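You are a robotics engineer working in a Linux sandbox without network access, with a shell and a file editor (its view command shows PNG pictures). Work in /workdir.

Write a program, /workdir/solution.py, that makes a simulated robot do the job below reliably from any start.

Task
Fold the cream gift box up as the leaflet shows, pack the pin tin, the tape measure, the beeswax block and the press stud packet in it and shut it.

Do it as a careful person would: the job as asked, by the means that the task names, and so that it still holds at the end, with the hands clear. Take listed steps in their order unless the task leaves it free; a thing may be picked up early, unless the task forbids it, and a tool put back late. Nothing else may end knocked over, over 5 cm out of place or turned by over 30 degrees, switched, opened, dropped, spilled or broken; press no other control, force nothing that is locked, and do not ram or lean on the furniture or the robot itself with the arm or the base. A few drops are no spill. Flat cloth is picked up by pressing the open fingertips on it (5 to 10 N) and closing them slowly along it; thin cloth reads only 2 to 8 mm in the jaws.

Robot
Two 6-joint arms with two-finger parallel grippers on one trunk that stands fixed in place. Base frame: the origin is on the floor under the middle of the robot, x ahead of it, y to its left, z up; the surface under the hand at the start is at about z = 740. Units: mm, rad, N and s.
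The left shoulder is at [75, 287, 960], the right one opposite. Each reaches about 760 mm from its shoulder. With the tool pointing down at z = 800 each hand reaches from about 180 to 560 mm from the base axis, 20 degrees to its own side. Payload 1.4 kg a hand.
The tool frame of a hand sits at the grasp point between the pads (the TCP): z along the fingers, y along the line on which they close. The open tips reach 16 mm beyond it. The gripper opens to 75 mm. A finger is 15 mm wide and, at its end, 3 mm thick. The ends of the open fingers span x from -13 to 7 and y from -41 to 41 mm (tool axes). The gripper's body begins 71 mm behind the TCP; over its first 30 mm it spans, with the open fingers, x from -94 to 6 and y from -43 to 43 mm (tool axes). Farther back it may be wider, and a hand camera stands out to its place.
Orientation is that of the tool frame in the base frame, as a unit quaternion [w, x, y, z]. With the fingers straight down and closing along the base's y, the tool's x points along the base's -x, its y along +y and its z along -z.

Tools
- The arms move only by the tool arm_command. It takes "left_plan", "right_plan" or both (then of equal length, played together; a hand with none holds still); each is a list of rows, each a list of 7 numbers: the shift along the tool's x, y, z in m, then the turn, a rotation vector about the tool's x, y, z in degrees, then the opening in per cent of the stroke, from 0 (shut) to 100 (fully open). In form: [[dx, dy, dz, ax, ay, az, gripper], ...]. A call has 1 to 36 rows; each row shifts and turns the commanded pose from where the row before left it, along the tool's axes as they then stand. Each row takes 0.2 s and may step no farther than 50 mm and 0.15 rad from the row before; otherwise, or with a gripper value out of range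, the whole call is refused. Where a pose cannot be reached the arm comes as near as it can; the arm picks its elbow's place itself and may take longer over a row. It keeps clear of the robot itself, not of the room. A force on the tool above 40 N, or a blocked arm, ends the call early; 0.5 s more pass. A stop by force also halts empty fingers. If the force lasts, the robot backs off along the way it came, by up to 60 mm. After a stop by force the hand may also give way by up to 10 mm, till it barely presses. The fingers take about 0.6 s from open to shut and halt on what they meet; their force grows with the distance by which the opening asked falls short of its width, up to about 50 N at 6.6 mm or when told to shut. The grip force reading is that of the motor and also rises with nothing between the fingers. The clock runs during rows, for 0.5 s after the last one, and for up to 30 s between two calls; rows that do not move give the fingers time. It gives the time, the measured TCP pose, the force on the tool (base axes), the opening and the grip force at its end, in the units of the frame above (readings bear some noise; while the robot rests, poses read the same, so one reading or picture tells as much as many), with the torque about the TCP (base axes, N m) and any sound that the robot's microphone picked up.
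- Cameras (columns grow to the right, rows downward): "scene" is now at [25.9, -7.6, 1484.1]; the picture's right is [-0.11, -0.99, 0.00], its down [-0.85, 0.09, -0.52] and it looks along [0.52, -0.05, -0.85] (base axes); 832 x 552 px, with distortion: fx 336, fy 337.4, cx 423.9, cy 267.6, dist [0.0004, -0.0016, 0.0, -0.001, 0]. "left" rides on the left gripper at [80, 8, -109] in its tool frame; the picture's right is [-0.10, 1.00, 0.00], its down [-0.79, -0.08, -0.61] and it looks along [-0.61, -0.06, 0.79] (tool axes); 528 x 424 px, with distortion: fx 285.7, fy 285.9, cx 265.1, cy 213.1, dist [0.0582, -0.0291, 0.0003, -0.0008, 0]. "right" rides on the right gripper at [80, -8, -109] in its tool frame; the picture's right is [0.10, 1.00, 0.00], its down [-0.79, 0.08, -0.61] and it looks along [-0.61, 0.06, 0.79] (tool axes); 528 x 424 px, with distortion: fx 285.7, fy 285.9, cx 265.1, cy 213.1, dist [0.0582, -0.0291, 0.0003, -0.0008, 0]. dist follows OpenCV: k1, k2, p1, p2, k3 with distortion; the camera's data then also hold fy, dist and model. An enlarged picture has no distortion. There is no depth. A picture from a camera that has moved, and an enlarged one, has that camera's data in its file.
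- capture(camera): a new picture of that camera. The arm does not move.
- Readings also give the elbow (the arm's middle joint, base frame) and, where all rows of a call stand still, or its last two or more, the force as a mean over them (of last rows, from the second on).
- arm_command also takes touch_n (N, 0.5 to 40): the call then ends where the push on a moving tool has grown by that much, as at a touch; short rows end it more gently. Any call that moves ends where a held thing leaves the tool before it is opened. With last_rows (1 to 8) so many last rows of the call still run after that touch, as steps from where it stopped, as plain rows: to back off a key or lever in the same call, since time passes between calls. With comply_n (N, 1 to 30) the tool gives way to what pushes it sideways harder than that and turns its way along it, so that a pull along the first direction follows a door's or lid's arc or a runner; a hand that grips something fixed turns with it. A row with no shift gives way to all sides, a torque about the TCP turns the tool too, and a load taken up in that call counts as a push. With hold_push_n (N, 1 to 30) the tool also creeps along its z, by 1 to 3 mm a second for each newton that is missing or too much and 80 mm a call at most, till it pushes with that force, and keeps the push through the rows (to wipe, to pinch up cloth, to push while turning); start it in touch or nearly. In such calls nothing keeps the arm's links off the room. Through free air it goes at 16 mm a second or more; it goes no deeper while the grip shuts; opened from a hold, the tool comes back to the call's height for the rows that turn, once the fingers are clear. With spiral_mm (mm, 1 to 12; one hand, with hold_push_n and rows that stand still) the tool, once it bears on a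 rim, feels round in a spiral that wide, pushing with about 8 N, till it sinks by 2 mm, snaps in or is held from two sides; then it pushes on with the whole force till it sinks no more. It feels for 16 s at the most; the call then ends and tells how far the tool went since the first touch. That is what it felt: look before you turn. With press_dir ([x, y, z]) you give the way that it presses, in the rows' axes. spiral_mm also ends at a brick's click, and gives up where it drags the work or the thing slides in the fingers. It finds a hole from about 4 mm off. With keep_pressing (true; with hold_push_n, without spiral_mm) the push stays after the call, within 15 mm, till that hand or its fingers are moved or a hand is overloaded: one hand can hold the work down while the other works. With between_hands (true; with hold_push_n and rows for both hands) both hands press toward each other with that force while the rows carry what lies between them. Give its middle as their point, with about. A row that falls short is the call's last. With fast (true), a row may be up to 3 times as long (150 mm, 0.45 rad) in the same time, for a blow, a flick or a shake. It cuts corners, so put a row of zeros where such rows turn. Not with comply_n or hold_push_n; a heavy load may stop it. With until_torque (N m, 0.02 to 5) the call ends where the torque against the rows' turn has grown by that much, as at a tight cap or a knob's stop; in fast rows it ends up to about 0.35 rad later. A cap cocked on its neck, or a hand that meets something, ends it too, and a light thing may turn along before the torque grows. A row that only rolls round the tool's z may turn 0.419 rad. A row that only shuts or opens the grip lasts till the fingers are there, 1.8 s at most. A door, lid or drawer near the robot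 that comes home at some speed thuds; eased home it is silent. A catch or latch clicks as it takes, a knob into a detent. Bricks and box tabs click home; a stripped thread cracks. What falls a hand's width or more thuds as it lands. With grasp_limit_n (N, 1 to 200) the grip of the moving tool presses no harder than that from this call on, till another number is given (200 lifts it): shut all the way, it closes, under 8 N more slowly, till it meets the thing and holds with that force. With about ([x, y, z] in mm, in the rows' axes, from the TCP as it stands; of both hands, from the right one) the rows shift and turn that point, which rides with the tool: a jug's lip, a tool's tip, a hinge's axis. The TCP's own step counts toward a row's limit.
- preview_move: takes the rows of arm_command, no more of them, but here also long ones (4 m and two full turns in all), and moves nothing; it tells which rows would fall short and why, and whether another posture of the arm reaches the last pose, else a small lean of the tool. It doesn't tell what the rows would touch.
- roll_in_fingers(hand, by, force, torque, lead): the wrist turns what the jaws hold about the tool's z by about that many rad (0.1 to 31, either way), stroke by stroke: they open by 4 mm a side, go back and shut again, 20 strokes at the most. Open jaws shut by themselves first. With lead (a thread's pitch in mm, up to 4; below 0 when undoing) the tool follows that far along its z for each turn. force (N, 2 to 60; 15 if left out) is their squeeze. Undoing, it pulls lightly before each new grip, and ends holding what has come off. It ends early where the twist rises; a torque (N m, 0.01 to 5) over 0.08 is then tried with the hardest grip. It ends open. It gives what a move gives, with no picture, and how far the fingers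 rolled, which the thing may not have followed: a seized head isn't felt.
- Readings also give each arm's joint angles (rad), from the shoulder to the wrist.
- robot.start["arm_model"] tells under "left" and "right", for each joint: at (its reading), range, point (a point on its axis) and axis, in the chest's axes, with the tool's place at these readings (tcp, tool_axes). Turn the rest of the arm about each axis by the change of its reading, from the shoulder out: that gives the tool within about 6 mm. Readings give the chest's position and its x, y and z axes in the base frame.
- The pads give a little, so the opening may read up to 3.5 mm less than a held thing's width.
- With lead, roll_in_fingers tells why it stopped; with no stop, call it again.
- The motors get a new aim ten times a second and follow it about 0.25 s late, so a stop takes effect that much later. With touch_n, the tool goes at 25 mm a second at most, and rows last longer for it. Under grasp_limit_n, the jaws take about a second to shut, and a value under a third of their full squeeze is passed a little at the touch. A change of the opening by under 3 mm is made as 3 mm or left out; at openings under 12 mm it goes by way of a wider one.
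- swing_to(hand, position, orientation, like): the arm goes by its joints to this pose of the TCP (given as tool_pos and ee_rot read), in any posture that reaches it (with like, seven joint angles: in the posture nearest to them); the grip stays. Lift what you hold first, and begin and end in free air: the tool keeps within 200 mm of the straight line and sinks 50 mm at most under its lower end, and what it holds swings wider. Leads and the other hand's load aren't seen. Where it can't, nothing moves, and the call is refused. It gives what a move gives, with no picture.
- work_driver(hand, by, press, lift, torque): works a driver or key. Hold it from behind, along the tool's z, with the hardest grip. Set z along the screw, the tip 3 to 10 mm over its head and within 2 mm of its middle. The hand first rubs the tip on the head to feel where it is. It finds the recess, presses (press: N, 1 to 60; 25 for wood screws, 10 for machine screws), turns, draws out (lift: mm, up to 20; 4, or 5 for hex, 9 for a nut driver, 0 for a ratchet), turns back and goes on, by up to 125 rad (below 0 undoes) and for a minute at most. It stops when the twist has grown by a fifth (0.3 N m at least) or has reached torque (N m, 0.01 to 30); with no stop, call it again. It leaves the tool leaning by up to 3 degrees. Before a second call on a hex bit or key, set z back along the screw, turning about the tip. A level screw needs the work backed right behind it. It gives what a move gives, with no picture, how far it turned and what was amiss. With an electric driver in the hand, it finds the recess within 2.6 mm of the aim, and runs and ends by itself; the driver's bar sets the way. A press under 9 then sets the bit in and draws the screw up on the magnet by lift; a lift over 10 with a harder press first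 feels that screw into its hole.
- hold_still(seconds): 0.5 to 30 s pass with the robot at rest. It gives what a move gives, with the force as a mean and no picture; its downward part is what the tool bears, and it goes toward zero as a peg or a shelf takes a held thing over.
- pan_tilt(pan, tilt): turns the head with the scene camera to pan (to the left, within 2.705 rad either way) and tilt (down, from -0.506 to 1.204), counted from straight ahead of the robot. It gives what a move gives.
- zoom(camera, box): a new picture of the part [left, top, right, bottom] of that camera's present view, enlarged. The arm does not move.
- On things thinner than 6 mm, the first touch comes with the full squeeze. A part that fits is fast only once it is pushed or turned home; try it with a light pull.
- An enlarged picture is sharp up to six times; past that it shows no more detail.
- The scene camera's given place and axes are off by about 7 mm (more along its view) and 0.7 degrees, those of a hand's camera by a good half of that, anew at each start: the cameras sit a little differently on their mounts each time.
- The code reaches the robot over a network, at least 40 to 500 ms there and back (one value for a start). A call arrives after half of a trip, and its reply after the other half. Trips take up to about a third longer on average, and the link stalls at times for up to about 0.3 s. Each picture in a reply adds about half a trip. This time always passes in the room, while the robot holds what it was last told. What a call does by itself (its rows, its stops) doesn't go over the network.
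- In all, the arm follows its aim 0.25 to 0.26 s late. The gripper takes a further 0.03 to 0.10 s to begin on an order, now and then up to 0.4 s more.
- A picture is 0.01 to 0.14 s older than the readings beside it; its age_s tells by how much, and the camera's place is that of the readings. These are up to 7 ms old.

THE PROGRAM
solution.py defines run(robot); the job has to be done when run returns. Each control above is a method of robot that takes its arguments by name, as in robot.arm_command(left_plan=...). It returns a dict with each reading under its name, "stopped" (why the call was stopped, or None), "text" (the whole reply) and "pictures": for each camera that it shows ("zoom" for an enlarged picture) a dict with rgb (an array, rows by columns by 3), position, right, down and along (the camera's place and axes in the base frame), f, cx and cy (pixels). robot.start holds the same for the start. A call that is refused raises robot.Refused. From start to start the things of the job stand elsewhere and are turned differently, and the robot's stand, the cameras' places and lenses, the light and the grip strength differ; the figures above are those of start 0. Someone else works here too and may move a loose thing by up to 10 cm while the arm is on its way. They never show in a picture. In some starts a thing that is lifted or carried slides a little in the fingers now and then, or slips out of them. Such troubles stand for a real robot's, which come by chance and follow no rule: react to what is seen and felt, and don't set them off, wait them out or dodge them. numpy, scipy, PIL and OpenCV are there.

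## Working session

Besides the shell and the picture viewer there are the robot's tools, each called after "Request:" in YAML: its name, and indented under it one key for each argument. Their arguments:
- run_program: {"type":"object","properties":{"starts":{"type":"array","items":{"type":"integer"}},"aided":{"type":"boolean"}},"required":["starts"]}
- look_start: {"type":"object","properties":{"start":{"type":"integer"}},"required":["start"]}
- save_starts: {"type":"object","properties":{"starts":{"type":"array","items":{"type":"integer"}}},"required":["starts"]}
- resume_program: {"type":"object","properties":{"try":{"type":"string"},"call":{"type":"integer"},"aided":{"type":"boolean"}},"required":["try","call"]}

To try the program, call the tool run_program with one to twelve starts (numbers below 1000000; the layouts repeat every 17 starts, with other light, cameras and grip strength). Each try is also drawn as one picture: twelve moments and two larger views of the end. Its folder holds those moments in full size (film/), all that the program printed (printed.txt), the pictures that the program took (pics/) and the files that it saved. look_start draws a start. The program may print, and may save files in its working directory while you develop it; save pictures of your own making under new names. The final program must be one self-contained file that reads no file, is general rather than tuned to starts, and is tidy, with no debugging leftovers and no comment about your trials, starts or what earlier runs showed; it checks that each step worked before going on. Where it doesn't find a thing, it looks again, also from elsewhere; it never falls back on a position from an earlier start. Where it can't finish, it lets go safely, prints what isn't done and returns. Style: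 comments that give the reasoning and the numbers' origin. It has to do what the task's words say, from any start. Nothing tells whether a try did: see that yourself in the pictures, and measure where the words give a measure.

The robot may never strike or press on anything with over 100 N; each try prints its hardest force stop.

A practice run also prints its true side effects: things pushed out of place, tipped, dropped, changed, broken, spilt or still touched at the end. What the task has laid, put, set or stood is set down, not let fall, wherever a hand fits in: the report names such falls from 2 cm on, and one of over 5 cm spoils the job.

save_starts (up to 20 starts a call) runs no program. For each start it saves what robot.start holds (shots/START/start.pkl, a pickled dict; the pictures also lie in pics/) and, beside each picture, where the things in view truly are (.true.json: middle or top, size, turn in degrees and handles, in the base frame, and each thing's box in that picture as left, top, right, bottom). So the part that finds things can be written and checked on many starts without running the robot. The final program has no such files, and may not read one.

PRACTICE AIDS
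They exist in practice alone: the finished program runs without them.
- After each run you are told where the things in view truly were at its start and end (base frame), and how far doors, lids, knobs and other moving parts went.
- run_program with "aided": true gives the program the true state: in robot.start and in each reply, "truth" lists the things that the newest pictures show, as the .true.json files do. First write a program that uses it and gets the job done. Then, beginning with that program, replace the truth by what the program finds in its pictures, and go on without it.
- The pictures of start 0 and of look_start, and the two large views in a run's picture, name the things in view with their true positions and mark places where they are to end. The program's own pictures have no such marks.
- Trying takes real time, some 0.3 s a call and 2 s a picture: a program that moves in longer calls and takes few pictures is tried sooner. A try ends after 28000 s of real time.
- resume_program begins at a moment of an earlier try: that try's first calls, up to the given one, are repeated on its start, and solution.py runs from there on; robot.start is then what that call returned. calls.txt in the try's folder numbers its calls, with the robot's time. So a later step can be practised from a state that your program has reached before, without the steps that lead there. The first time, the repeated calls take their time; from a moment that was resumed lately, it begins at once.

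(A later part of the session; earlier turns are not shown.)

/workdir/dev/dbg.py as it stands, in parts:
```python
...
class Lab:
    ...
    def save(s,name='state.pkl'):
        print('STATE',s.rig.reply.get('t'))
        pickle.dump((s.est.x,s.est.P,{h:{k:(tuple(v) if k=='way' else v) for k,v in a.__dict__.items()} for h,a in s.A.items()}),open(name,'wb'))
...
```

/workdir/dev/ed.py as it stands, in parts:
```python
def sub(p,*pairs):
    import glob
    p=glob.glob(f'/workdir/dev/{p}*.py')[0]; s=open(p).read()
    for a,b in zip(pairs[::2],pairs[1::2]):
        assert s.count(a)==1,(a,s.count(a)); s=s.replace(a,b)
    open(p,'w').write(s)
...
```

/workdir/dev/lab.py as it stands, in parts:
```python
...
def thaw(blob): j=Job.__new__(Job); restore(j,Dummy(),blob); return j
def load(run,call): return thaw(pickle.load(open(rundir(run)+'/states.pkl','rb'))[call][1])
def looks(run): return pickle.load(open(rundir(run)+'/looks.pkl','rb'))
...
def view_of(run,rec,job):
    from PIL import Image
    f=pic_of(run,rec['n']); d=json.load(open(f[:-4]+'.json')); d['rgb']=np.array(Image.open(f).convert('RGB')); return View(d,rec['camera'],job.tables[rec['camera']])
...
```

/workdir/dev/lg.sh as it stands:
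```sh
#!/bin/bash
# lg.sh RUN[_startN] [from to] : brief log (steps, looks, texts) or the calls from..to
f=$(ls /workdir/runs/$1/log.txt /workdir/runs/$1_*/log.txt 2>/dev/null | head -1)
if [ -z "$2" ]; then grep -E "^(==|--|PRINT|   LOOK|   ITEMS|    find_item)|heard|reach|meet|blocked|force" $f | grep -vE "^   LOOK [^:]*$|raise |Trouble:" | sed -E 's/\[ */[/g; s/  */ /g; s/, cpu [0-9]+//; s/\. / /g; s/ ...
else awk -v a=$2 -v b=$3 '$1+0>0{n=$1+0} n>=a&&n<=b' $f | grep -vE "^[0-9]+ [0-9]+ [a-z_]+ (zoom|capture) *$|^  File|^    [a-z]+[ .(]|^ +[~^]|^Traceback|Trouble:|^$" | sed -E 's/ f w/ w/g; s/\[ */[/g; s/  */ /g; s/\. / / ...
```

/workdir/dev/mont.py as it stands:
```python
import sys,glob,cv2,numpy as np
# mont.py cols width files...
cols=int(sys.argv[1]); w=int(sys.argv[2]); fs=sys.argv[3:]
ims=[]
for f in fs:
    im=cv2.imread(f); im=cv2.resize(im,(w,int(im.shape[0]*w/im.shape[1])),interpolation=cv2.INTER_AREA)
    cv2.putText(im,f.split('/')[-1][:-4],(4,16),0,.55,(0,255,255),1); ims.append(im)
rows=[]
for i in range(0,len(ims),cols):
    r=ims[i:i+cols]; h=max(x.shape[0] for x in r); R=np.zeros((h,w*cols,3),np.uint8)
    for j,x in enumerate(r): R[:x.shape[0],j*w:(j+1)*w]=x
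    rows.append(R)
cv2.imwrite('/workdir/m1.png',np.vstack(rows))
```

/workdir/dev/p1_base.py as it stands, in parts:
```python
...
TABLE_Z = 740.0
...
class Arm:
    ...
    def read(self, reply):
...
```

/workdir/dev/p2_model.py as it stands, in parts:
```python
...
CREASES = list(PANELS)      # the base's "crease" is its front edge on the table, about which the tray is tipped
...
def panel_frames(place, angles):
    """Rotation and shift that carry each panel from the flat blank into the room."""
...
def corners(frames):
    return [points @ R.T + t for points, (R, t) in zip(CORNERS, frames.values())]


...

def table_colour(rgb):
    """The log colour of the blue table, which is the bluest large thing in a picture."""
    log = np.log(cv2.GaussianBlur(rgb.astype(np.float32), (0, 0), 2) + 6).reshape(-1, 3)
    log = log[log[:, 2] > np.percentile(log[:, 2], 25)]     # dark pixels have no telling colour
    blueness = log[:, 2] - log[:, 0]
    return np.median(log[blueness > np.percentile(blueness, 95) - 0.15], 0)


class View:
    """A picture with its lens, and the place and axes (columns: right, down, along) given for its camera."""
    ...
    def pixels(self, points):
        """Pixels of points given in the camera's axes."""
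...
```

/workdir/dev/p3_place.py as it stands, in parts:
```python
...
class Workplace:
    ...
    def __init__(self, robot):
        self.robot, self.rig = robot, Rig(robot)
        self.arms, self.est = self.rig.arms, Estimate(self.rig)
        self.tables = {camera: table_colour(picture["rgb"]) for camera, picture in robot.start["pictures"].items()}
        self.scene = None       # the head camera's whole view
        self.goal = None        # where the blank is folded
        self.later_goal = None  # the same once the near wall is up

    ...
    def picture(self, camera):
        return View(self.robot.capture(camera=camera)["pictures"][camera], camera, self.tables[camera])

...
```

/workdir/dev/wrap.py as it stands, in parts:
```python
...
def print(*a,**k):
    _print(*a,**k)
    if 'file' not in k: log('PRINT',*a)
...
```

View /workdir/m1.png

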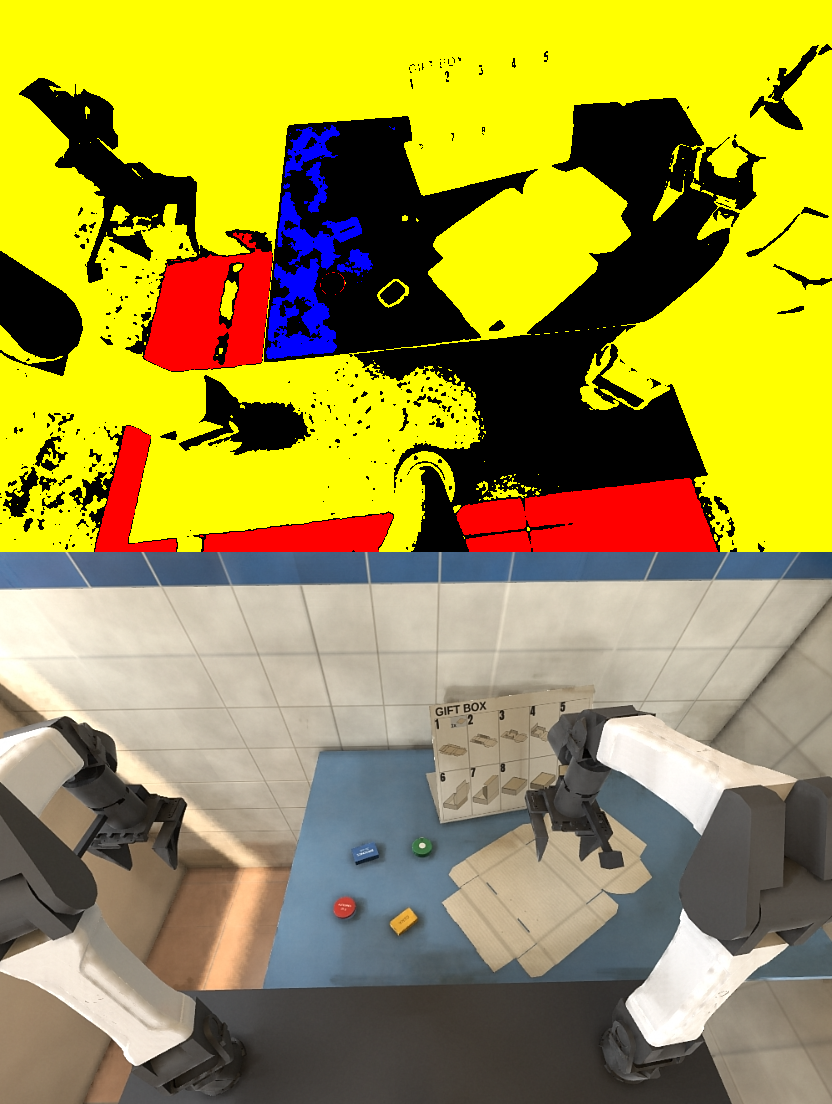

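Request:
save_starts:
  starts: [4260,20001,20002,20003,20004,20005,20006,20007,20008,20009,20010,20011,20012,20013,20014,20015,20016,20017,20018,20019]

```text
shots/4260: start.pkl, pics/000_scene.true.json, pics/000_right.true.json, pics/000_left.true.json
shots/20001: start.pkl, pics/000_scene.true.json, pics/000_right.true.json, pics/000_left.true.json
shots/20002: start.pkl, pics/000_scene.true.json, pics/000_right.true.json, pics/000_left.true.json
shots/20003: start.pkl, pics/000_scene.true.json, pics/000_right.true.json, pics/000_left.true.json
shots/20004: start.pkl, pics/000_scene.true.json, pics/000_right.true.json, pics/000_left.true.json
shots/20005: start.pkl, pics/000_scene.true.json, pics/000_right.true.json, pics/000_left.true.json
shots/20006: start.pkl, pics/000_scene.true.json, pics/000_right.true.json, pics/000_left.true.json
shots/20007: start.pkl, pics/000_scene.true.json, pics/000_right.true.json, pics/000_left.true.json
shots/20008: start.pkl, pics/000_scene.true.json, pics/000_right.true.json, pics/000_left.true.json
shots/20009: start.pkl, pics/000_scene.true.json, pics/000_right.true.json, pics/000_left.true.json
shots/20010: start.pkl, pics/000_scene.true.json, pics/000_right.true.json, pics/000_left.true.json
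shots/20011: start.pkl, pics/000_scene.true.json, pics/000_right.true.json, pics/000_left.true.json
shots/20012: start.pkl, pics/000_scene.true.json, pics/000_right.true.json, pics/000_left.true.json
shots/20013: start.pkl, pics/000_scene.true.json, pics/000_right.true.json, pics/000_left.true.json
shots/20014: start.pkl, pics/000_scene.true.json, pics/000_right.true.json, pics/000_left.true.json
shots/20015: start.pkl, pics/000_scene.true.json, pics/000_right.true.json, pics/000_left.true.json
shots/20016: start.pkl, pics/000_scene.true.json, pics/000_right.true.json, pics/000_left.true.json
shots/20017: start.pkl, pics/000_scene.true.json, pics/000_right.true.json, pics/000_left.true.json
shots/20018: start.pkl, pics/000_scene.true.json, pics/000_right.true.json, pics/000_left.true.json
shots/20019: start.pkl, pics/000_scene.true.json, pics/000_right.true.json, pics/000_left.true.json
```

Request:
save_starts:
  starts: [20020,20021,20022,20023,20024,20025,20026,20027,20028,20029,20030,20031,20032,20033,20034,20035,20036,20037,20038,20039]

```text
shots/20020: start.pkl, pics/000_scene.true.json, pics/000_right.true.json, pics/000_left.true.json
shots/20021: start.pkl, pics/000_scene.true.json, pics/000_right.true.json, pics/000_left.true.json
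shots/20022: start.pkl, pics/000_scene.true.json, pics/000_right.true.json, pics/000_left.true.json
shots/20023: start.pkl, pics/000_scene.true.json, pics/000_right.true.json, pics/000_left.true.json
shots/20024: start.pkl, pics/000_scene.true.json, pics/000_right.true.json, pics/000_left.true.json
shots/20025: start.pkl, pics/000_scene.true.json, pics/000_right.true.json, pics/000_left.true.json
shots/20026: start.pkl, pics/000_scene.true.json, pics/000_right.true.json, pics/000_left.true.json
shots/20027: start.pkl, pics/000_scene.true.json, pics/000_right.true.json, pics/000_left.true.json
shots/20028: start.pkl, pics/000_scene.true.json, pics/000_right.true.json, pics/000_left.true.json
shots/20029: start.pkl, pics/000_scene.true.json, pics/000_right.true.json, pics/000_left.true.json
shots/20030: start.pkl, pics/000_scene.true.json, pics/000_right.true.json, pics/000_left.true.json
shots/20031: start.pkl, pics/000_scene.true.json, pics/000_right.true.json, pics/000_left.true.json
shots/20032: start.pkl, pics/000_scene.true.json, pics/000_right.true.json, pics/000_left.true.json
shots/20033: start.pkl, pics/000_scene.true.json, pics/000_right.true.json, pics/000_left.true.json
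shots/20034: start.pkl, pics/000_scene.true.json, pics/000_right.true.json, pics/000_left.true.json
shots/20035: start.pkl, pics/000_scene.true.json, pics/000_right.true.json, pics/000_left.true.json
shots/20036: start.pkl, pics/000_scene.true.json, pics/000_right.true.json, pics/000_left.true.json
shots/20037: start.pkl, pics/000_scene.true.json, pics/000_right.true.json, pics/000_left.true.json
shots/20038: start.pkl, pics/000_scene.true.json, pics/000_right.true.json, pics/000_left.true.json
shots/20039: start.pkl, pics/000_scene.true.json, pics/000_right.true.json, pics/000_left.true.json
```

```bash
cd /workdir; ls shots | tr '\n' ' '; nproc
```

```text
0 1 10 11 12 13 14 15 16 2 20001 20002 20003 20004 20005 20006 20007 20008 20009 20010 20011 20012 20013 20014 20015 20016 20017 20018 20019 20020 20021 20022 20023 20024 20025 20026 20027 20028 20029 20030 20031 20032 20033 20034 20035 20036 20037 20038 20039 3 4 4260 5 6 7 8 9 2
```

```bash
cd /workdir; cat > /tmp/m.py <<'E'
import pickle,glob,numpy as np,cv2,os
from PIL import Image
ds=sorted(glob.glob('shots/200*'))
ims=[]
for d in ds[:36]:
    s=pickle.load(open(d+'/start.pkl','rb')); im=cv2.resize(s['pictures']['scene']['rgb'],(278,184),interpolation=cv2.INTER_AREA).copy()
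    cv2.putText(im,d[-2:],(2,180),0,.5,(255,255,0),1); ims.append(im)
Image.fromarray(np.vstack([np.hstack(ims[i:i+6]) for i in range(0,36,6)])).save('m1.png')
E
python3 /tmp/m.py
```

```text
(no output)
```

View /workdir/m1.png

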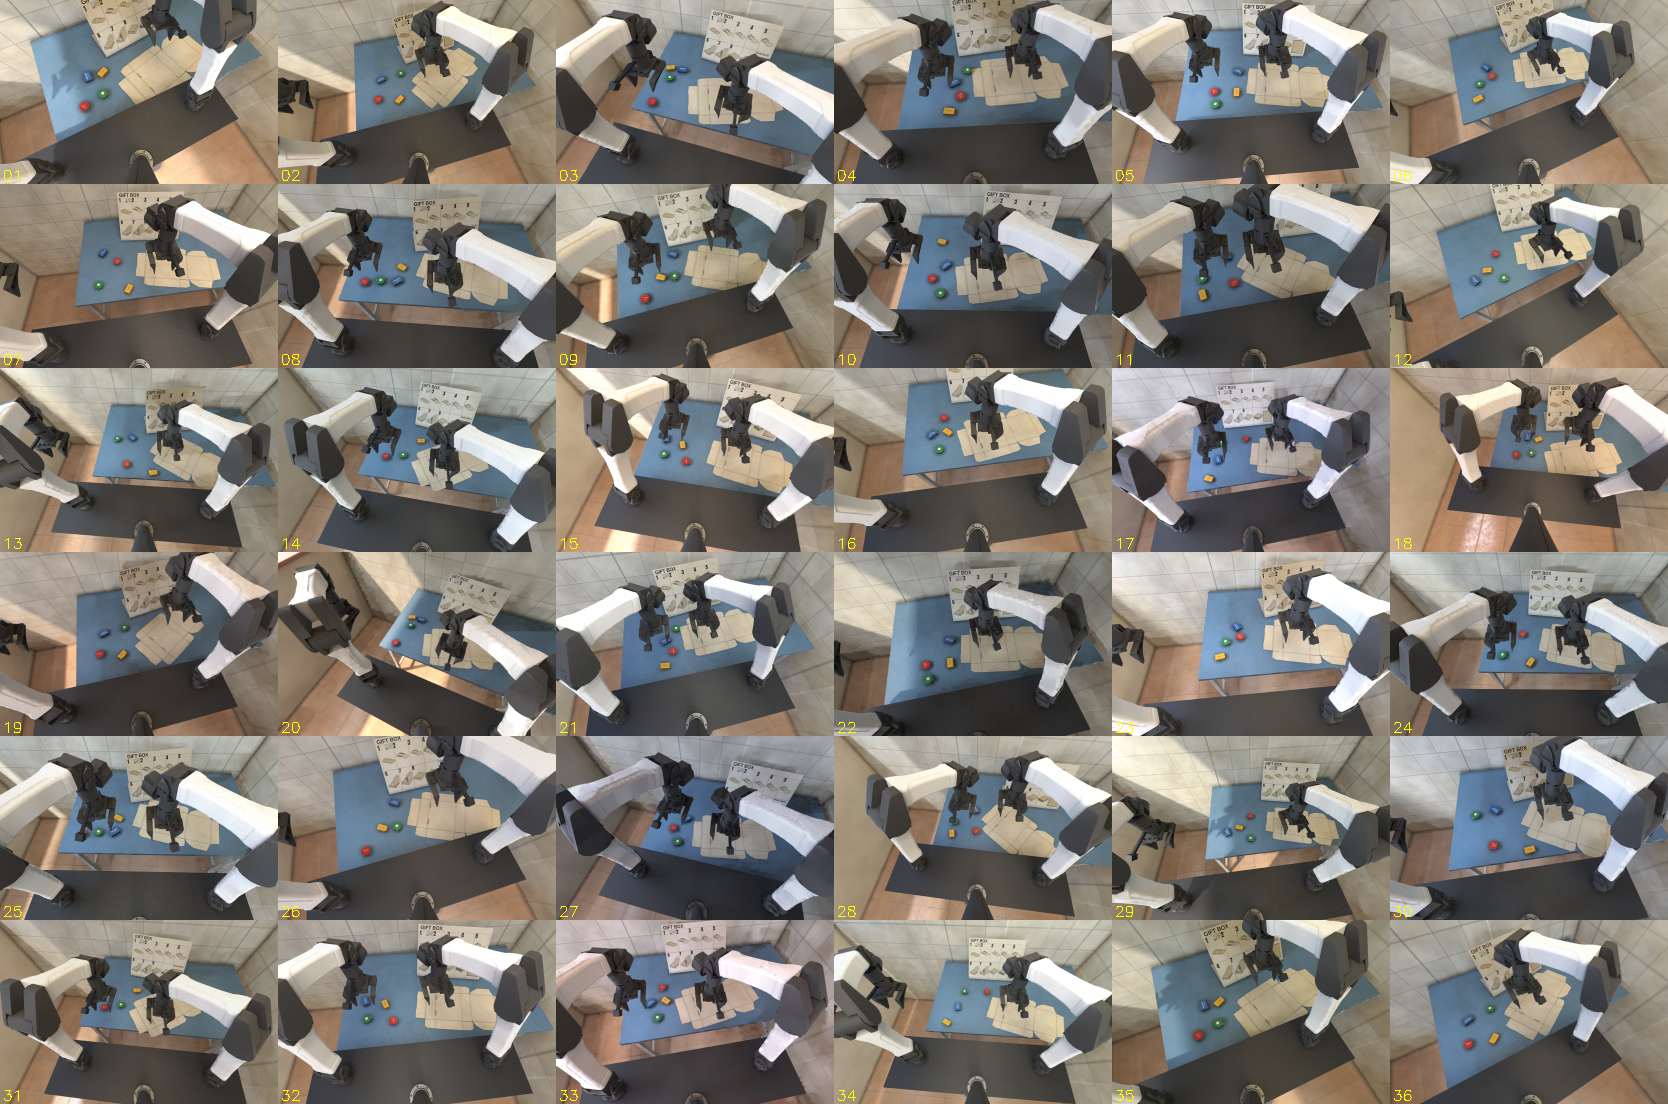

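```bash
cd /workdir; cat dev/ed.py; cat > /tmp/e.py <<'E'
exec(open('/workdir/dev/ed.py').read())
sub('p2','''def table_colour(rgb):
    """The log colour of the blue table, which is the bluest large thing in a picture."""
    log = np.log(cv2.GaussianBlur(rgb.astype(np.float32), (0, 0), 2) + 6).reshape(-1, 3)
    log = log[log[:, 2] > np.percentile(log[:, 2], 25)]     # dark pixels have no telling colour
''','''def table_colour(picture):
    """The log colour of the blue table: the bluest large thing at its height within 0.7 m ahead of the robot."""
    rgb, eye = picture["rgb"], np.array(picture["position"])
    down, right = (np.moveaxis(np.indices(rgb.shape[:2]), 0, -1) - [picture["cy"], picture["cx"]]).reshape(-1, 2).T
    rays = np.c_[right, down, np.full(len(down), picture["f"])] @ [picture[k] for k in ("right", "down", "along")]
    ahead = eye[0] + rays[:, 0] * (TABLE_Z - eye[2]) / np.minimum(rays[:, 2], -1e-3)
    log = np.log(cv2.GaussianBlur(rgb.astype(np.float32), (0, 0), 2) + 6).reshape(-1, 3)[ahead < 700]
    log = log[log[:, 2] > np.percentile(log[:, 2], 25)]     # dark pixels have no telling colour
''')
sub('p3','table_colour(picture["rgb"])','table_colour(picture)')
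E
python3 /tmp/e.py
cat > /tmp/m.py <<'E'
exec(open('/workdir/dev/lab.py').read())
def old(rgb):
    log = np.log(cv2.GaussianBlur(rgb.astype(np.float32), (0, 0), 2) + 6).reshape(-1, 3)
    log = log[log[:, 2] > np.percentile(log[:, 2], 25)]
    b = log[:, 2] - log[:, 0]
    return np.median(log[b > np.percentile(b, 95) - 0.15], 0)
for d in sorted(glob.glob('shots/*')):
    s=pickle.load(open(d+'/start.pkl','rb')); o=d[6:]
    T=[t for c in('scene','left','right') for t in (lambda x:x if isinstance(x,list) else x.get('things',x))(json.load(open(d+f'/pics/000_{c}.true.json')))]
    box=[t for t in T if t['name']=='cream gift box'][0]
    place=np.array([*box['centre'][:2],np.radians(box['yaw']-180)])
    for c,p in s['pictures'].items():
        t=table_colour(p); v=View(p,c,t); t0=old(p['rgb'])
        m=np.zeros(v.rgb.shape[:2],np.uint8)
        for pts in corners(panel_frames(place,np.zeros(len(CREASES)))):
            L=(pts-v.p)@v.R
            if L[:,2].min()>30: cv2.fillPoly(m,[np.int32(v.pixels(L))],1)
        k=9 if c=='scene' else 61
        inner=(cv2.erode(m,np.ones((k,k)))>0)&(v.warm>0.4)&(v.rgb.max(2)>70)
        tt=np.median(v.tint[inner],0)*100 if inner.sum()>300 else np.zeros(2)
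        o+=f' | {c[0]} d{100*((t-t0)[2]-(t-t0)[0]):3.0f} tab{100*v.table.mean():3.0f} card{100*v.card[inner].mean() if inner.sum()>300 else -1:4.0f} {tt[0]:3.0f},{tt[1]:3.0f}'
    print(o)
E
python3 /tmp/m.py
```

```text
def sub(p,*pairs):
    import glob
    p=glob.glob(f'/workdir/dev/{p}*.py')[0]; s=open(p).read()
    for a,b in zip(pairs[::2],pairs[1::2]):
        assert s.count(a)==1,(a,s.count(a)); s=s.replace(a,b)
    open(p,'w').write(s)
def between(p,a,b,new):
    import glob
    p=glob.glob(f'/workdir/dev/{p}*.py')[0]; s=open(p).read(); assert s.count(a)==1,(a,s.count(a)); i=s.index(a); k=s.index(b,i) if b else len(s)
    open(p,'w').write(s[:i]+new+s[k:])
0 | s d  1 tab  8 card  99  29,-32 | r d  2 tab 26 card 100  30,-31 | l d  0 tab 41 card 100  31,-32
1 | s d -0 tab  9 card  99  29,-32 | r d  1 tab 31 card 100  29,-29 | l d  0 tab 36 card 100  31,-30
10 | s d  1 tab 14 card 100  30,-31 | r d  2 tab 32 card 100  28,-29 | l d -0 tab 18 card  -1   0,  0
11 | s d  1 tab 11 card  99  26,-28 | r d  0 tab 29 card 100  27,-28 | l d  0 tab 24 card 100  30,-34
12 | s d  0 tab 12 card  99  28,-28 | r d  1 tab 27 card 100  29,-33 | l d  1 tab 45 card 100  29,-34
13 | s d  4 tab 12 card  99  30,-34 | r d  0 tab 34 card 100  30,-31 | l d  0 tab 46 card 100  31,-32
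14 | s d -0 tab 16 card  98  31,-31 | r d  2 tab 30 card 100  31,-31 | l d -0 tab 14 card  -1   0,  0
15 | s d -0 tab  9 card  93  27,-29 | r d  0 tab 30 card 100  28,-29 | l d  0 tab 16 card  -1   0,  0
16 | s d  2 tab 11 card  99  33,-34 | r d  0 tab 26 card 100  32,-34 | l d  1 tab 49 card 100  32,-35
2 | s d -1 tab 11 card  98  28,-28 | r d -0 tab 31 card 100  30,-29 | l d  0 tab 36 card  99  29,-30
20001 | s d  0 tab 20 card  93  28,-30 | r d  1 tab 25 card 100  28,-29 | l d  0 tab 25 card  -1   0,  0
20002 | s d -0 tab 13 card 100  28,-30 | r d  2 tab 32 card 100  28,-30 | l d  0 tab 23 card  -1   0,  0
20003 | s d -0 tab 15 card  98  28,-29 | r d  0 tab 29 card  96  28,-29 | l d  0 tab 22 card 100  33,-31
20004 | s d  1 tab 15 card 100  29,-32 | r d  2 tab 29 card 100  29,-31 | l d  2 tab 48 card 100  32,-33
20005 | s d -0 tab 12 card  98  31,-31 | r d  0 tab 28 card 100  31,-32 | l d  1 tab 45 card  99  29,-30
20006 | s d  2 tab 13 card  97  31,-31 | r d  2 tab 31 card 100  30,-30 | l d  0 tab 17 card  -1   0,  0
20007 | s d  1 tab 12 card  94  29,-30 | r d  1 tab 28 card 100  29,-30 | l d -0 tab 15 card  -1   0,  0
20008 | s d -1 tab 14 card  97  30,-31 | r d  0 tab 27 card 100  29,-31 | l d  1 tab 46 card 100  31,-32
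20009 | s d -0 tab 12 card 100  29,-32 | r d  1 tab 29 card 100  30,-30 | l d  2 tab 46 card 100  31,-31
20010 | s d -0 tab 14 card 100  30,-31 | r d  0 tab 28 card 100  29,-29 | l d  1 tab 34 card  93  23,-28
20011 | s d  1 tab 13 card 100  30,-34 | r d  1 tab 29 card 100  31,-34 | l d  1 tab 38 card 100  31,-33
20012 | s d -0 tab 15 card  95  30,-31 | r d  1 tab 29 card  99  30,-30 | l d  0 tab 28 card  -1   0,  0
20013 | s d -0 tab  9 card  99  29,-30 | r d  1 tab 35 card 100  28,-29 | l d  0 tab 21 card  -1   0,  0
20014 | s d  3 tab 10 card  98  29,-28 | r d  0 tab 23 card  99  28,-27 | l d -0 tab 27 card 100  31,-30
20015 | s d  1 tab 12 card  98  30,-31 | r d  0 tab 33 card 100  29,-29 | l d  1 tab 47 card 100  29,-29
20016 | s d  1 tab 14 card  94  30,-30 | r d  0 tab 30 card 100  30,-31 | l d -0 tab 18 card  -1   0,  0
20017 | s d  0 tab  8 card  99  29,-31 | r d  1 tab 29 card 100  29,-29 | l d  0 tab 46 card 100  30,-30
20018 | s d -0 tab 11 card  96  29,-31 | r d -0 tab 29 card 100  31,-36 | l d  0 tab 43 card 100  31,-35
20019 | s d -1 tab 14 card 100  27,-29 | r d  5 tab 31 card 100  28,-30 | l d -0 tab 17 card  -1   0,  0
20020 | s d  1 tab 10 card  98  28,-29 | r d -0 tab 27 card 100  28,-28 | l d  0 tab 11 card 100  30,-32
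20021 | s d  1 tab 12 card  98  30,-33 | r d -1 tab 39 card 100  29,-33 | l d  1 tab 46 card 100  31,-35
20022 | s d  0 tab 17 card  99  29,-31 | r d  0 tab 29 card 100  29,-30 | l d -0 tab 27 card  -1   0,  0
20023 | s d -1 tab 14 card  96  30,-29 | r d  1 tab 34 card 100  31,-30 | l d  0 tab 16 card  -1   0,  0
20024 | s d -0 tab  8 card  99  31,-31 | r d  0 tab 26 card  99  30,-30 | l d  1 tab 31 card  99  31,-31
20025 | s d -1 tab 10 card  95  30,-31 | r d  0 tab 24 card 100  30,-30 | l d  0 tab 39 card 100  30,-31
20026 | s d -1 tab 19 card  99  29,-29 | r d  2 tab 32 card 100  29,-28 | l d  0 tab 32 card  -1   0,  0
20027 | s d -2 tab 10 card  99  29,-28 | r d  0 tab 31 card 100  28,-29 | l d  1 tab 33 card 100  30,-29
20028 | s d -0 tab 12 card  98  29,-29 | r d  0 tab 31 card 100  31,-34 | l d  0 tab 37 card 100  31,-32
20029 | s d  1 tab 10 card 100  30,-34 | r d  0 tab 30 card 100  29,-31 | l d -0 tab 17 card  -1   0,  0
20030 | s d -0 tab 16 card  99  30,-31 | r d  2 tab 32 card 100  30,-30 | l d  0 tab 20 card  -1   0,  0
20031 | s d  4 tab  9 card  98  28,-29 | r d  4 tab 22 card 100  30,-32 | l d  0 tab 30 card 100  31,-34
20032 | s d -0 tab 15 card  98  29,-31 | r d -0 tab 33 card 100  29,-30 | l d -0 tab 49 card 100  29,-31
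20033 | s d -0 tab 11 card  98  29,-30 | r d  2 tab 28 card  99  30,-30 | l d -0 tab 40 card  99  30,-29
20034 | s d -0 tab 10 card  96  28,-28 | r d  1 tab 34 card 100  28,-28 | l d  0 tab 26 card  -1   0,  0
20035 | s d  0 tab 18 card 100  29,-31 | r d  2 tab 26 card 100  28,-30 | l d -0 tab 21 card  -1   0,  0
20036 | s d -0 tab 16 card 100  30,-32 | r d  1 tab 32 card 100  30,-31 | l d  0 tab 26 card  -1   0,  0
20037 | s d -0 tab 10 card  96  28,-29 | r d  0 tab 27 card  99  28,-30 | l d  0 tab 11 card  -1   0,  0
20038 | s d  1 tab 15 card  99  32,-35 | r d  1 tab 38 card 100  31,-35 | l d  0 tab 44 card 100  33,-36
20039 | s d  2 tab 12 card 100  31,-33 | r d -0 tab 30 card 100  31,-33 | l d  0 tab 44 card 100  32,-33
3 | s d -1 tab 13 card  98  29,-29 | r d  0 tab 33 card 100  30,-31 | l d  0 tab 23 card  -1   0,  0
4 | s d  1 tab  9 card  99  32,-31 | r d -0 tab 29 card 100  32,-31 | l d  1 tab 43 card 100  31,-32
4260 | s d-30 tab 18 card  98  26,-29 | r d  1 tab 22 card 100  28,-29 | l d -0 tab 15 card  -1   0,  0
5 | s d  1 tab 16 card 100  30,-29 | r d  1 tab 54 card 100  28,-29 | l d  0 tab 35 card 100  34,-39
6 | s d -0 tab 17 card  98  28,-30 | r d  1 tab 33 card 100  28,-30 | l d -0 tab 29 card  -1   0,  0
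7 | s d  0 tab  8 card 100  29,-30 | r d  1 tab 29 card 100  30,-31 | l d  0 tab 39 card 100  31,-32
8 | s d  1 tab  8 card  99  30,-31 | r d  1 tab 27 card 100  29,-29 | l d  0 tab 49 card 100  29,-30
9 | s d  0 tab 12 card 100  28,-31 | r d -1 tab 26 card 100  26,-28 | l d  1 tab 20 card  -1   0,  0
```

```bash
cd /workdir; dev/lg.sh 081_start4264 | cut -c1-170 | grep -v "see_outline\|find_item\|ITEMS\|^-- p[iu][ct]" | head -90; cat dev/ov.py; cat dev/pic.py
```

```text
== STEP 0 find the flat box (call 0)
== STEP 1 calibrate the arms (call 5)
== STEP 2 choose the place of work (call 28)
== STEP 3 clear the place of work (call 29)
== STEP 4 slide the box there (call 120)
== STEP 5 calibrate the arms there (call 158)
== STEP 6 fold up the near side wall (call 179)
-- lift_wall near (call 187)
 LOOK [384.5 -114.2 8.4] d[0.5 -5.2 -0.6] nbe:10>7/10
 LOOK [384.5 -114.3 8.4] d[0.5 -5.3 -0.6] nbe:7>6/10
 LOOK [384.6 -114.2 8.4] d[0.6 -5.2 -0.6] nbe:6>5/10
 LOOK [384.7 -114.3 8.4] d[0.7 -5.3 -0.6] nbe:5>6/10
-- push_wall near 156 (call 232)
 LOOK [385.2 -114 8.6] d[0.2 -5 -0.4] near:91>92/93 nfe:-25>-23/-27 nbe:-25>-23/-23
== STEP 7 fold up the far side wall (call 248)
 LOOK [385.1 -113.9 8.6] d[0.1 -4.9 -0.4] near:92>91/93 nfe:-23>-32/-27
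 LOOK [385.1 -113.9 8.6] d[0.1 -4.9 -0.4] nfe:-32>-30/-27
 LOOK [385.1 -113.8 8.6] d[0.1 -4.8 -0.4] nfe:-30>-29/-27
-- lift_wall far (call 260)
 LOOK [385.2 -114.4 8.4] d[0.2 -4.4 -0.6] far:-0>-0/0 ffe:0>1/1 nfe:-29>-30/-27
-- lift_wall far (call 297)
 LOOK [385.4 -114.9 8.2] d[0.4 -4.9 -0.8] far:-0>-0/0 ffe:1>0/-0 nfe:-30>-27/-27
-- lift_wall far (call 339)
 LOOK [385.3 -115.2 8 ] d[0.3 -5.2 -0 ] far:-0>-0/0 ffe:0>0/-0 nfe:-27>-25/-27
-- lift_wall far (call 374)
 LOOK [385.5 -115.6 7.7] d[0.5 -4.6 -0.3] far:-0>-0/0 ffe:0>1/0 nfe:-25>-25/-27
-- lift_wall far (call 409)
 LOOK [385.7 -116 7.4] d[-0.3 -5 -0.6] far:-0>-0/0 ffe:1>2/1 nfe:-25>-27/-27
-- lift_wall far (call 451)
 LOOK [386.9 -117.9 6.4] d[-0.1 -4.9 -0.6] ffe:10>13/14 nfe:-27>-18/-27
 LOOK [386.9 -118.1 6.4] d[-0.1 -5.1 -0.6] nfe:-18>-26/-27
 LOOK [386.9 -118.1 6.4] d[-0.1 -5.1 -0.6] nfe:-26>-28/-27
 LOOK [386.8 -118.2 6.4] d[-0.2 -5.2 -0.6] nfe:-28>-28/-27
-- push_wall far 156 (call 496)
 LOOK [384.4 -118.4 6.7] d[0.4 -4.4 -0.3] far:92>92/90 ffe:-25>-6/-5 fbe:-25>-15/-13 nfe:-28>-27/-27
== STEP 8 fold in the near back ear (call 518)
 LOOK [384.4 -118.7 6.7] d[0.4 -4.7 -0.3] nfe:-27>-29/-27
 LOOK [384.5 -118.7 6.7] d[0.5 -4.7 -0.3] nfe:-29>-28/-27
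 LOOK [384.2 -118.7 6.8] d[0.2 -4.7 -0.2] nfe:-28>-28/-27
-- fold_ear right near back ear 161 6 (call 530)
 LOOK [385.4 -117.9 7 ] d[0.4 -4.9 0 ] nfe:-28>-30/-27 nbe:90>92/90
== STEP 9 fold in the far back ear (call 551)
-- fold_ear right far back ear 161 6 (call 551)
 LOOK [385.1 -118.1 6.7] d[0.1 -5.1 -0.3] fbe:90>99/96 nfe:-30>-26/-27 nbe:92>91/90
== STEP 10 fold in the near front ear (call 575)
 LOOK [385 -118.4 6.7] d[0 -4.4 -0.3] nfe:-26>-21/-27 nbe:91>89/90
 LOOK [385.1 -118.4 6.7] d[0.1 -4.4 -0.3] nfe:-21>-23/-27 nbe:89>89/90
 LOOK [385.1 -118.4 6.7] d[0.1 -4.4 -0.3] nfe:-23>-28/-27 nbe:89>89/90
-- fold_ear left near front ear 161 6 (call 587)
 LOOK [385.7 -118.3 6.4] d[0.7 -4.3 -0.6] nfe:90>-25/98 nbe:89>90/90
-- fold_ear left near front ear 163 8 (call 611)
 LOOK [385.8 -118.2 6.1] d[-0.2 -5.2 -0.9] nfe:90>-20/100 nbe:90>90/90
-- fold_ear left near front ear 165 15 (call 635)
 LOOK [386 -118.1 5.9] d[0 -5.1 -0.1] nfe:90>-23/102 nbe:90>90/90
PRINT Trying to fold in the near front ear: the near front ear does not stay in
-- stand_back (call 659)
== STEP 10 fold in the near front ear (call 665)
 LOOK [386.4 -119.1 5.9] d[0.4 -5.1 -0.1] nfe:-23>-18/102 nbe:90>91/90
 LOOK [386.4 -119 5.9] d[0.4 -5 -0.1] nfe:-18>-24/102 nbe:91>91/90
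 LOOK [386.4 -119 5.9] d[0.4 -5 -0.1] nfe:-24>-19/102 nbe:91>90/90
-- fold_ear left near front ear 161 6 (call 674)
 LOOK [386.8 -119.3 5.5] d[-0.2 -4.3 -0.5] nfe:90>-22/102 nbe:90>90/90
-- fold_ear left near front ear 163 8 (call 698)
 LOOK [387.3 -119.7 5.1] d[0.3 -4.7 -0.9] nfe:90>-11/102 nbe:90>90/90
-- fold_ear left near front ear 165 15 (call 722)
 LOOK [387.6 -119.8 4.8] d[0.6 -4.8 -0.2] nfe:90>-22/102 nbe:90>89/90
PRINT Trying to fold in the near front ear: the near front ear does not stay in
-- stand_back (call 746)
== STEP 10 fold in the near front ear (call 752)
 LOOK [387.8 -120.7 4.8] d[-0.2 -4.7 -0.2] nfe:-22>-24/102 nbe:89>91/90
 LOOK [387.7 -120.6 4.8] d[-0.3 -4.6 -0.2] nfe:-24>-25/102 nbe:91>90/90
 LOOK [395.8 -142.7 5 ] d[-0.2 -4.7 -0 ] nfe:-25>-1/102 nbe:90>92/90
 LOOK [379.9 -114.9 9.9] d[-0.1 -4.9 -0.1] nfe:-1>-1/102 nbe:92>91/90
 LOOK [357.6 -101.2 13.4] d[0.6 -4.2 -0.6] nfe:-1>-1/102 nbe:91>96/90
 LOOK [353.2 -97.7 14 ] d[1.2 -4.7 -1 ] nfe:-1>-1/102 nbe:96>91/90
 LOOK [353.2 -97.7 14 ] d[1.2 -4.7 -1 ] nfe:-1>-1/102 nbe:91>90/90
 LOOK [367.9 -107.3 13.3] d[0.9 -4.3 -0.7] nfe:-1>-1/102 nbe:90>93/90
 LOOK [374.3 -111.7 12.4] d[0.3 -4.7 -0.6] nfe:-1>-1/102 nbe:93>91/90
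 LOOK [369.4 -110.2 13 ] d[1.4 -4.2 -1 ] nfe:-1>-1/102 nbe:91>96/90
 LOOK [369.2 -110.3 13 ] d[1.2 -4.3 -1 ] nfe:-1>-1/102 nbe:96>91/90
 LOOK [369.1 -110.3 13 ] d[1.1 -4.3 -1 ] nfe:-1>-1/102 nbe:91>91/90
 LOOK [372.6 -112.3 13.5] d[0.6 -4.3 -0.5] nfe:-1>-1/102 nbe:91>95/90
 LOOK [367.3 -116.9 13.2] d[1.3 -4.9 -0.8] nfe:-1>-1/102 nbe:95>92/90
 LOOK [363.1 -113.9 12.5] d[1.1 -4.9 -0.5] nfe:-1>-1/102 nbe:92>91/90
 LOOK [361.5 -113.2 12.8] d[1.5 -4.2 -0.2] nfe:-1>-1/102 nbe:91>89/90
 LOOK [361.4 -113.3 12.8] d[1.4 -4.3 -0.2] nfe:-1>-1/102 nbe:89>91/90
 LOOK [370.5 -112.5 12.8] d[1.5 -4.5 -0.2] nfe:-1>-1/102 nbe:91>94/90
 LOOK [373.7 -111.8 12.6] d[1.7 -4.8 -0.4] nfe:-1>-1/102 nbe:94>93/90
 LOOK [374.5 -111.5 12.4] d[1.5 -4.5 -0.6] nfe:-1>-1/102 nbe:93>91/90
 LOOK [374.7 -111.6 12.3] d[1.7 -4.6 -0.7] nfe:-1>-1/102 nbe:91>89/90
# ov.py RUN call [crease=deg ...] : the look's picture near the tray with the true model drawn; cost scan of the first crease
exec(open('/workdir/dev/lab.py').read())
run=os.path.basename(rundir(sys.argv[1])); rec=[r for r in looks(run) if r['fn']=='see_box' and r['n']>=int(sys.argv[2])][0]
j=thaw(rec['state']); ang=pickle.loads(rec['state'])[6]; v=view_of(run,rec,j); j.est.see_box(v); x=j.est.x.copy()
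xt=x.copy(); xt[FOLDS]=np.radians([ang.get(k,0) for k in CREASES]); p,R=j.est.camera_pose(v)
S=3; im=cv2.resize(v.rgb,None,fx=S,fy=S,interpolation=cv2.INTER_CUBIC); raw=im.copy()
for xx,c in((xt,(0,255,0)),(x,(255,0,0))):
    for pts in corners(panel_frames(xx[PLACE],xx[FOLDS])): cv2.polylines(im,[np.int32((v.pixels((pts-p)@R)+.5)*S)],True,c,1)
pts=np.array([[u,w,z] for u in(-110,110) for w in(-100,110) for z in(0,60)])@j.axes.T+j.origin; px=np.int32(v.pixels((pts-p)@R)*S); (a,b),(c,d)=np.maximum(px.min(0),0),px.max(0)
o=np.hstack([raw[b:d,a:c],im[b:d,a:c]]); k=min(1,1500/o.shape[1]); cv2.imwrite('/workdir/m1.png',cv2.resize(o,None,fx=k,fy=k,interpolation=cv2.INTER_AREA)[...,::-1])
print(rec['n'],*[f'{SHORT[k]}:{a:.0f}/{b:.0f}' for k,a,b in zip(CREASES,np.degrees(x[FOLDS]),np.degrees(xt[FOLDS])) if abs(a)+abs(b)>5])
for name in sys.argv[3:]:
    cost=j.est.misfit(v); i=FOLDS.start+CREASES.index([k for k in CREASES if SHORT[k]==name][0])
    for xx in(x,xt):
        o=[]
        for a in range(70,112,2): y=xx.copy(); y[i]=np.radians(a); o.append(cost(y,True))
        print(name,*[f'{a}:{c-min(o):.0f}' for a,c in zip(range(70,112,2),o)])
#!/usr/bin/env python3
"""pic.py RUN cols width call... : montage of the pictures taken at or just after these calls"""
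import sys,glob,os,subprocess
run=(glob.glob(f'/workdir/runs/{sys.argv[1]}')+glob.glob(f'/workdir/runs/{sys.argv[1]}_*'))[0]
fs=[f for f in sorted(glob.glob(run+'/pics/*.png'),key=lambda f:int(os.path.basename(f).split('_')[0])) if not os.path.basename(f).startswith('000')]
ns=[int(l.split()[0]) for l in open(run+'/calls.txt') if l.split()[-1] in('zoom','capture')]
m=dict(zip(ns[::-1],fs[::-1])); out=[]
for c in map(int,sys.argv[4:]):
    n=min([k for k in m if k>=c] or [max(m)]); out.append(m[n]); print(n,os.path.basename(m[n]),end='; ')
subprocess.run(['python3','/workdir/dev/mont.py',sys.argv[2],sys.argv[3],*out])
```

```bash
cd /workdir; python3 dev/ov.py 081_start4264 605; W=170 dev/lg.sh 081_start4264 252 300
```

```text
611 far:93/90 ffe:-6/-5 fbe:98/96 near:90/92 nfe:97/98 nbe:90/90
252 hold R[39 -44 112] e[-0.8 0.8 2.2] w0.0 
 LOOK [385.1 -113.9 8.6] d[0.1 -4.9 -0.4] nfe:-32>-30/-27
254 hold R[41 -43 15] e[1.1 2.1 2.5] w0.0 
255 hold R[42 -46 13] e[1.7 -0.6 1.1] w0.0 
256 hold R[42 -46 13] e[1.6 -0.8 0.9] w0.0 
257 hold R[39 -46 11] e[-1.3 -0.8 -1 ] w0.0 
258 hold R[36 -46 4] e[-4.1 -0.9 1.1] w0.0 
259 hold R[35 -47 1] e[-5.2 -2 -1.7] f[0 0 -14] w0.0 
 LOOK [385.1 -113.8 8.6] d[0.1 -4.8 -0.4] nfe:-30>-29/-27
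-- lift_wall far (call 260)
261 scoop L[130 117 91] e[2.3 -4 6.2] w59.9 
262 scoop L[129 114 10] e[1.3 -0.5 0 ] w59.9 
263 scoop L[128 114 2] e[0.3 1.5 4.3] w60.2 
264 scoop L[133 106 3] e[5.1 22.2 0 ] w60.2 
265 scoop L[135 82 19] e[7.3 -1.7 10.8] w59.9 
266 scoop L[127 114 4] e[-1.1 -0.6 -3.3] w59.9 ffe=-0
267 scoop L[127 115 5] e[-1.3 0.2 -1.9] w59.9 
268 scoop L[128 114 6] e[-0.1 -0.6 -1.8] w59.9 
269 scoop L[128 114 6] e[-0.2 -0.6 -1.7] w59.9 
270 scoop L[128 114 6] e[-0.2 -0.7 -1.6] w59.9 
271 scoop L[127 114 2] e[-1.4 1.5 6.8] w60.2 
272 scoop L[133 80 11] e[5.6 -3.8 8 ] w59.9 
273 scoop L[127 113 6] e[-1 -1.2 -1.5] w59.9 
274 scoop L[126 115 6] e[-1.7 -0 -1.2] w59.9 
275 scoop L[128 114 6] e[-0.3 -0.2 -1.1] w59.9 
276 scoop L[126 115 2] e[-1.5 2.2 6.7] w60.2 
277 scoop L[137 83 9] e[8.9 -1 7.7] w59.9 
278 scoop L[127 112 6] e[-0.5 -2.4 -1.1] w59.9 
279 scoop L[128 113 7] e[-0.4 -1.9 -0.7] w59.9 
280 scoop L[128 112 7] e[0.5 -2.4 -0.5] w59.9 
281 scoop L[129 112 7] e[0.8 -2.6 -0.5] w59.9 
282 scoop L[129 113 7] e[1.2 -2 -0.4] w59.9 
283 scoop L[131 111 3] e[2.8 -2.1 7.5] w60.2 
284 scoop L[132 105 2] e[4.5 21.7 2.2] w60.2 ffe=2
285 scoop L[133 105 5] e[5.1 21.7 -2.6] w60.2 ffe=4
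286 scoop L[131 105 9] e[3.4 20.1 -8 ] w60.2 
287 scoop L[132 107 16] e[4.4 19.5 -11.8] w60.2 
288 scoop L[131 93 37] e[3.3 -0.1 1 ] w59.9 ffe=1
289 scoop L[129 86 40] e[1.6 -2.3 1.8] w59.9 
290 scoop L[132 82 45] e[4.2 -3.7 4.5] w59.9 
291 lift_wall L[136 86 35] e[7.2 -4.9 9.4] w15.9 
292 lift_wall L[134 93 29] e[4.8 -3.2 7.4] w15.9 
293 lift_wall L[134 92 29] e[5.4 -3.4 7.3] w0.0 
294 lift_wall L[134 92 29] e[5.4 -3.4 7.2] w24.0 
295 lift_wall L[139 123 77] e[4.8 -2.6 2.6] w24.0 
296 park L[18 495 225] e[-1.8 -1.5 4.9] w75.1 
 LOOK [385.2 -114.4 8.4] d[0.2 -4.4 -0.6] far:-0>-0/0 ffe:0>1/1 nfe:-29>-30/-27
-- lift_wall far (call 297)
298 scoop L[132 116 93] e[4.2 -4.3 7.9] w59.9 
299 scoop L[134 110 16] e[6.4 -4.3 6.1] w59.9 
300 scoop L[131 113 12] e[3.1 -2.1 1.9] w59.9 
```

View /workdir/m1.png

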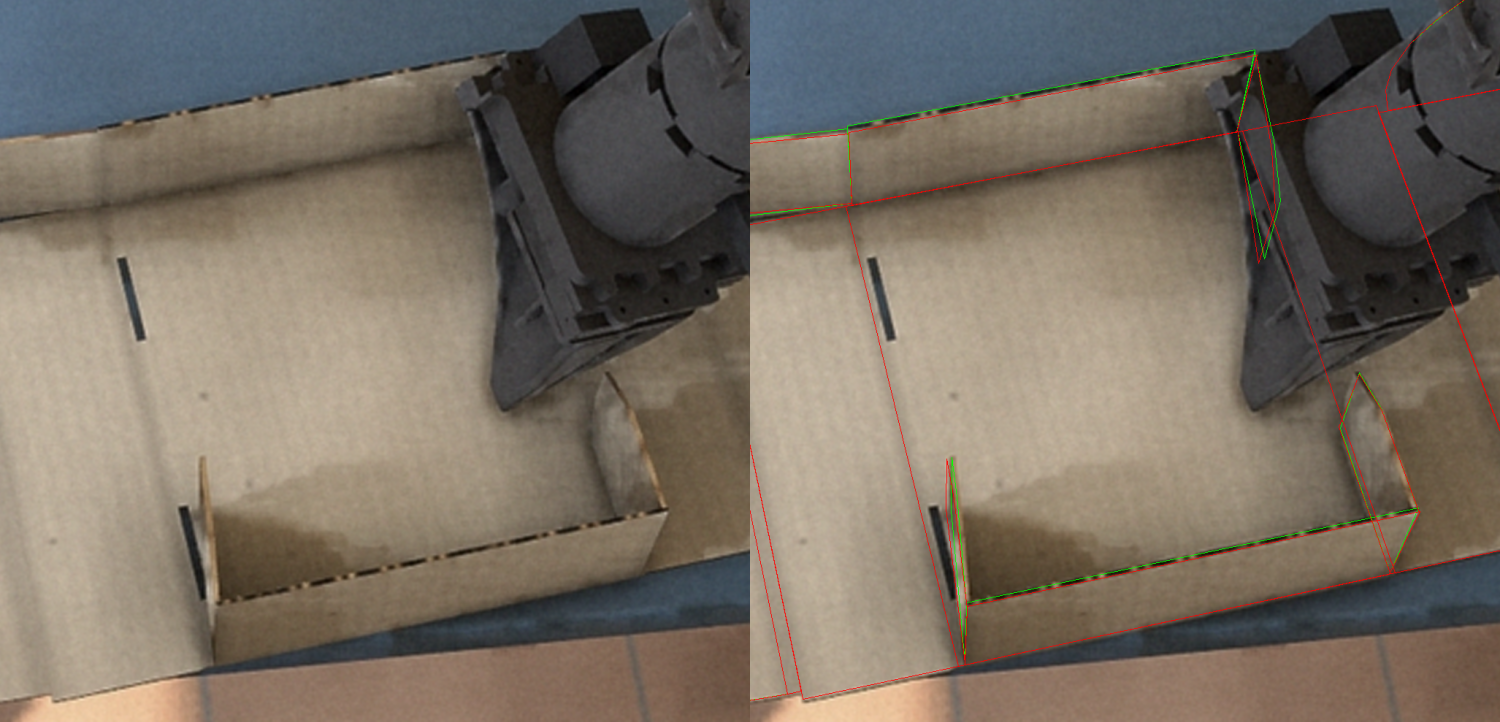

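```bash
cd /workdir; cat > /tmp/m.py <<'E'
exec(open('/workdir/dev/lab.py').read())
from PIL import Image
run='081_start4264'
rec=[r for r in looks(run) if r['fn']=='see_box' and r['n']>=611][0]
j=thaw(rec['state']); v=view_of(run,rec,j)
m=np.zeros_like(v.rgb); m[v.table]=(0,0,255); m[v.card]=(255,255,0); m[v.floor]=(255,0,0)
Image.fromarray(np.hstack([m,v.rgb])).save('m1.png')
print(v.rgb.shape)
E
python3 /tmp/m.py; cat dev/evl.py
```

```text
(550, 832, 3)
# evl.py RUN... : replay the looks, list the creases that are misjudged
exec(open('/workdir/dev/lab.py').read()); import time
from multiprocessing import Pool
def one(run):
    out=[]; seen=None; errs=[]
    for rec in looks(run):
        if rec['fn']!='see_box' or rec['kw'].get('anywhere'): continue
        j=thaw(rec['state']); ang=pickle.loads(rec['state'])[6]; truth=np.array([ang.get(k,0) for k in CREASES]); sp=np.sqrt(np.diag(j.est.P))[FOLDS]; exp=np.degrees(j.est.x[FOLDS])
        j.est.seen=np.radians(exp if seen is None else seen); seen=truth
        if rec["n"]>int(os.environ.get("UPTO",9999)) or not (sp>0.04).any() or np.abs(truth-exp)[sp<=0.04].max()>25: continue
        t=time.process_time(); n=j.est.see_box(view_of(run,rec,j)); t=time.process_time()-t; est=np.degrees(j.est.x[FOLDS])
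        errs+=list(np.abs(est-truth)[sp>0.04])
        if np.abs(est-truth)[sp>0.04].max()>7: out.append(f"{run} {rec['n']} n{n} {t:.1f}s "+' '.join(f'{SHORT[k]}:{a:.0f}>{b:.0f}/{c:.0f}' for k,a,b,c,d in zip(CREASES,exp,est,truth,sp) if d>.04))
    return out,errs
runs=[os.path.basename(os.path.dirname(f)) for p in sys.argv[1:] for f in sorted(glob.glob(f'/workdir/runs/{p}*/looks.pkl'))]
R=Pool(2).map(one,runs,1); print('\n'.join(sum([r[0] for r in R],[]))); e=np.array(sum([r[1] for r in R],[])); print(len(e),'median %.1f'%np.median(e),'>7:',(e>7).sum(),'>15:',(e>15).sum())
```

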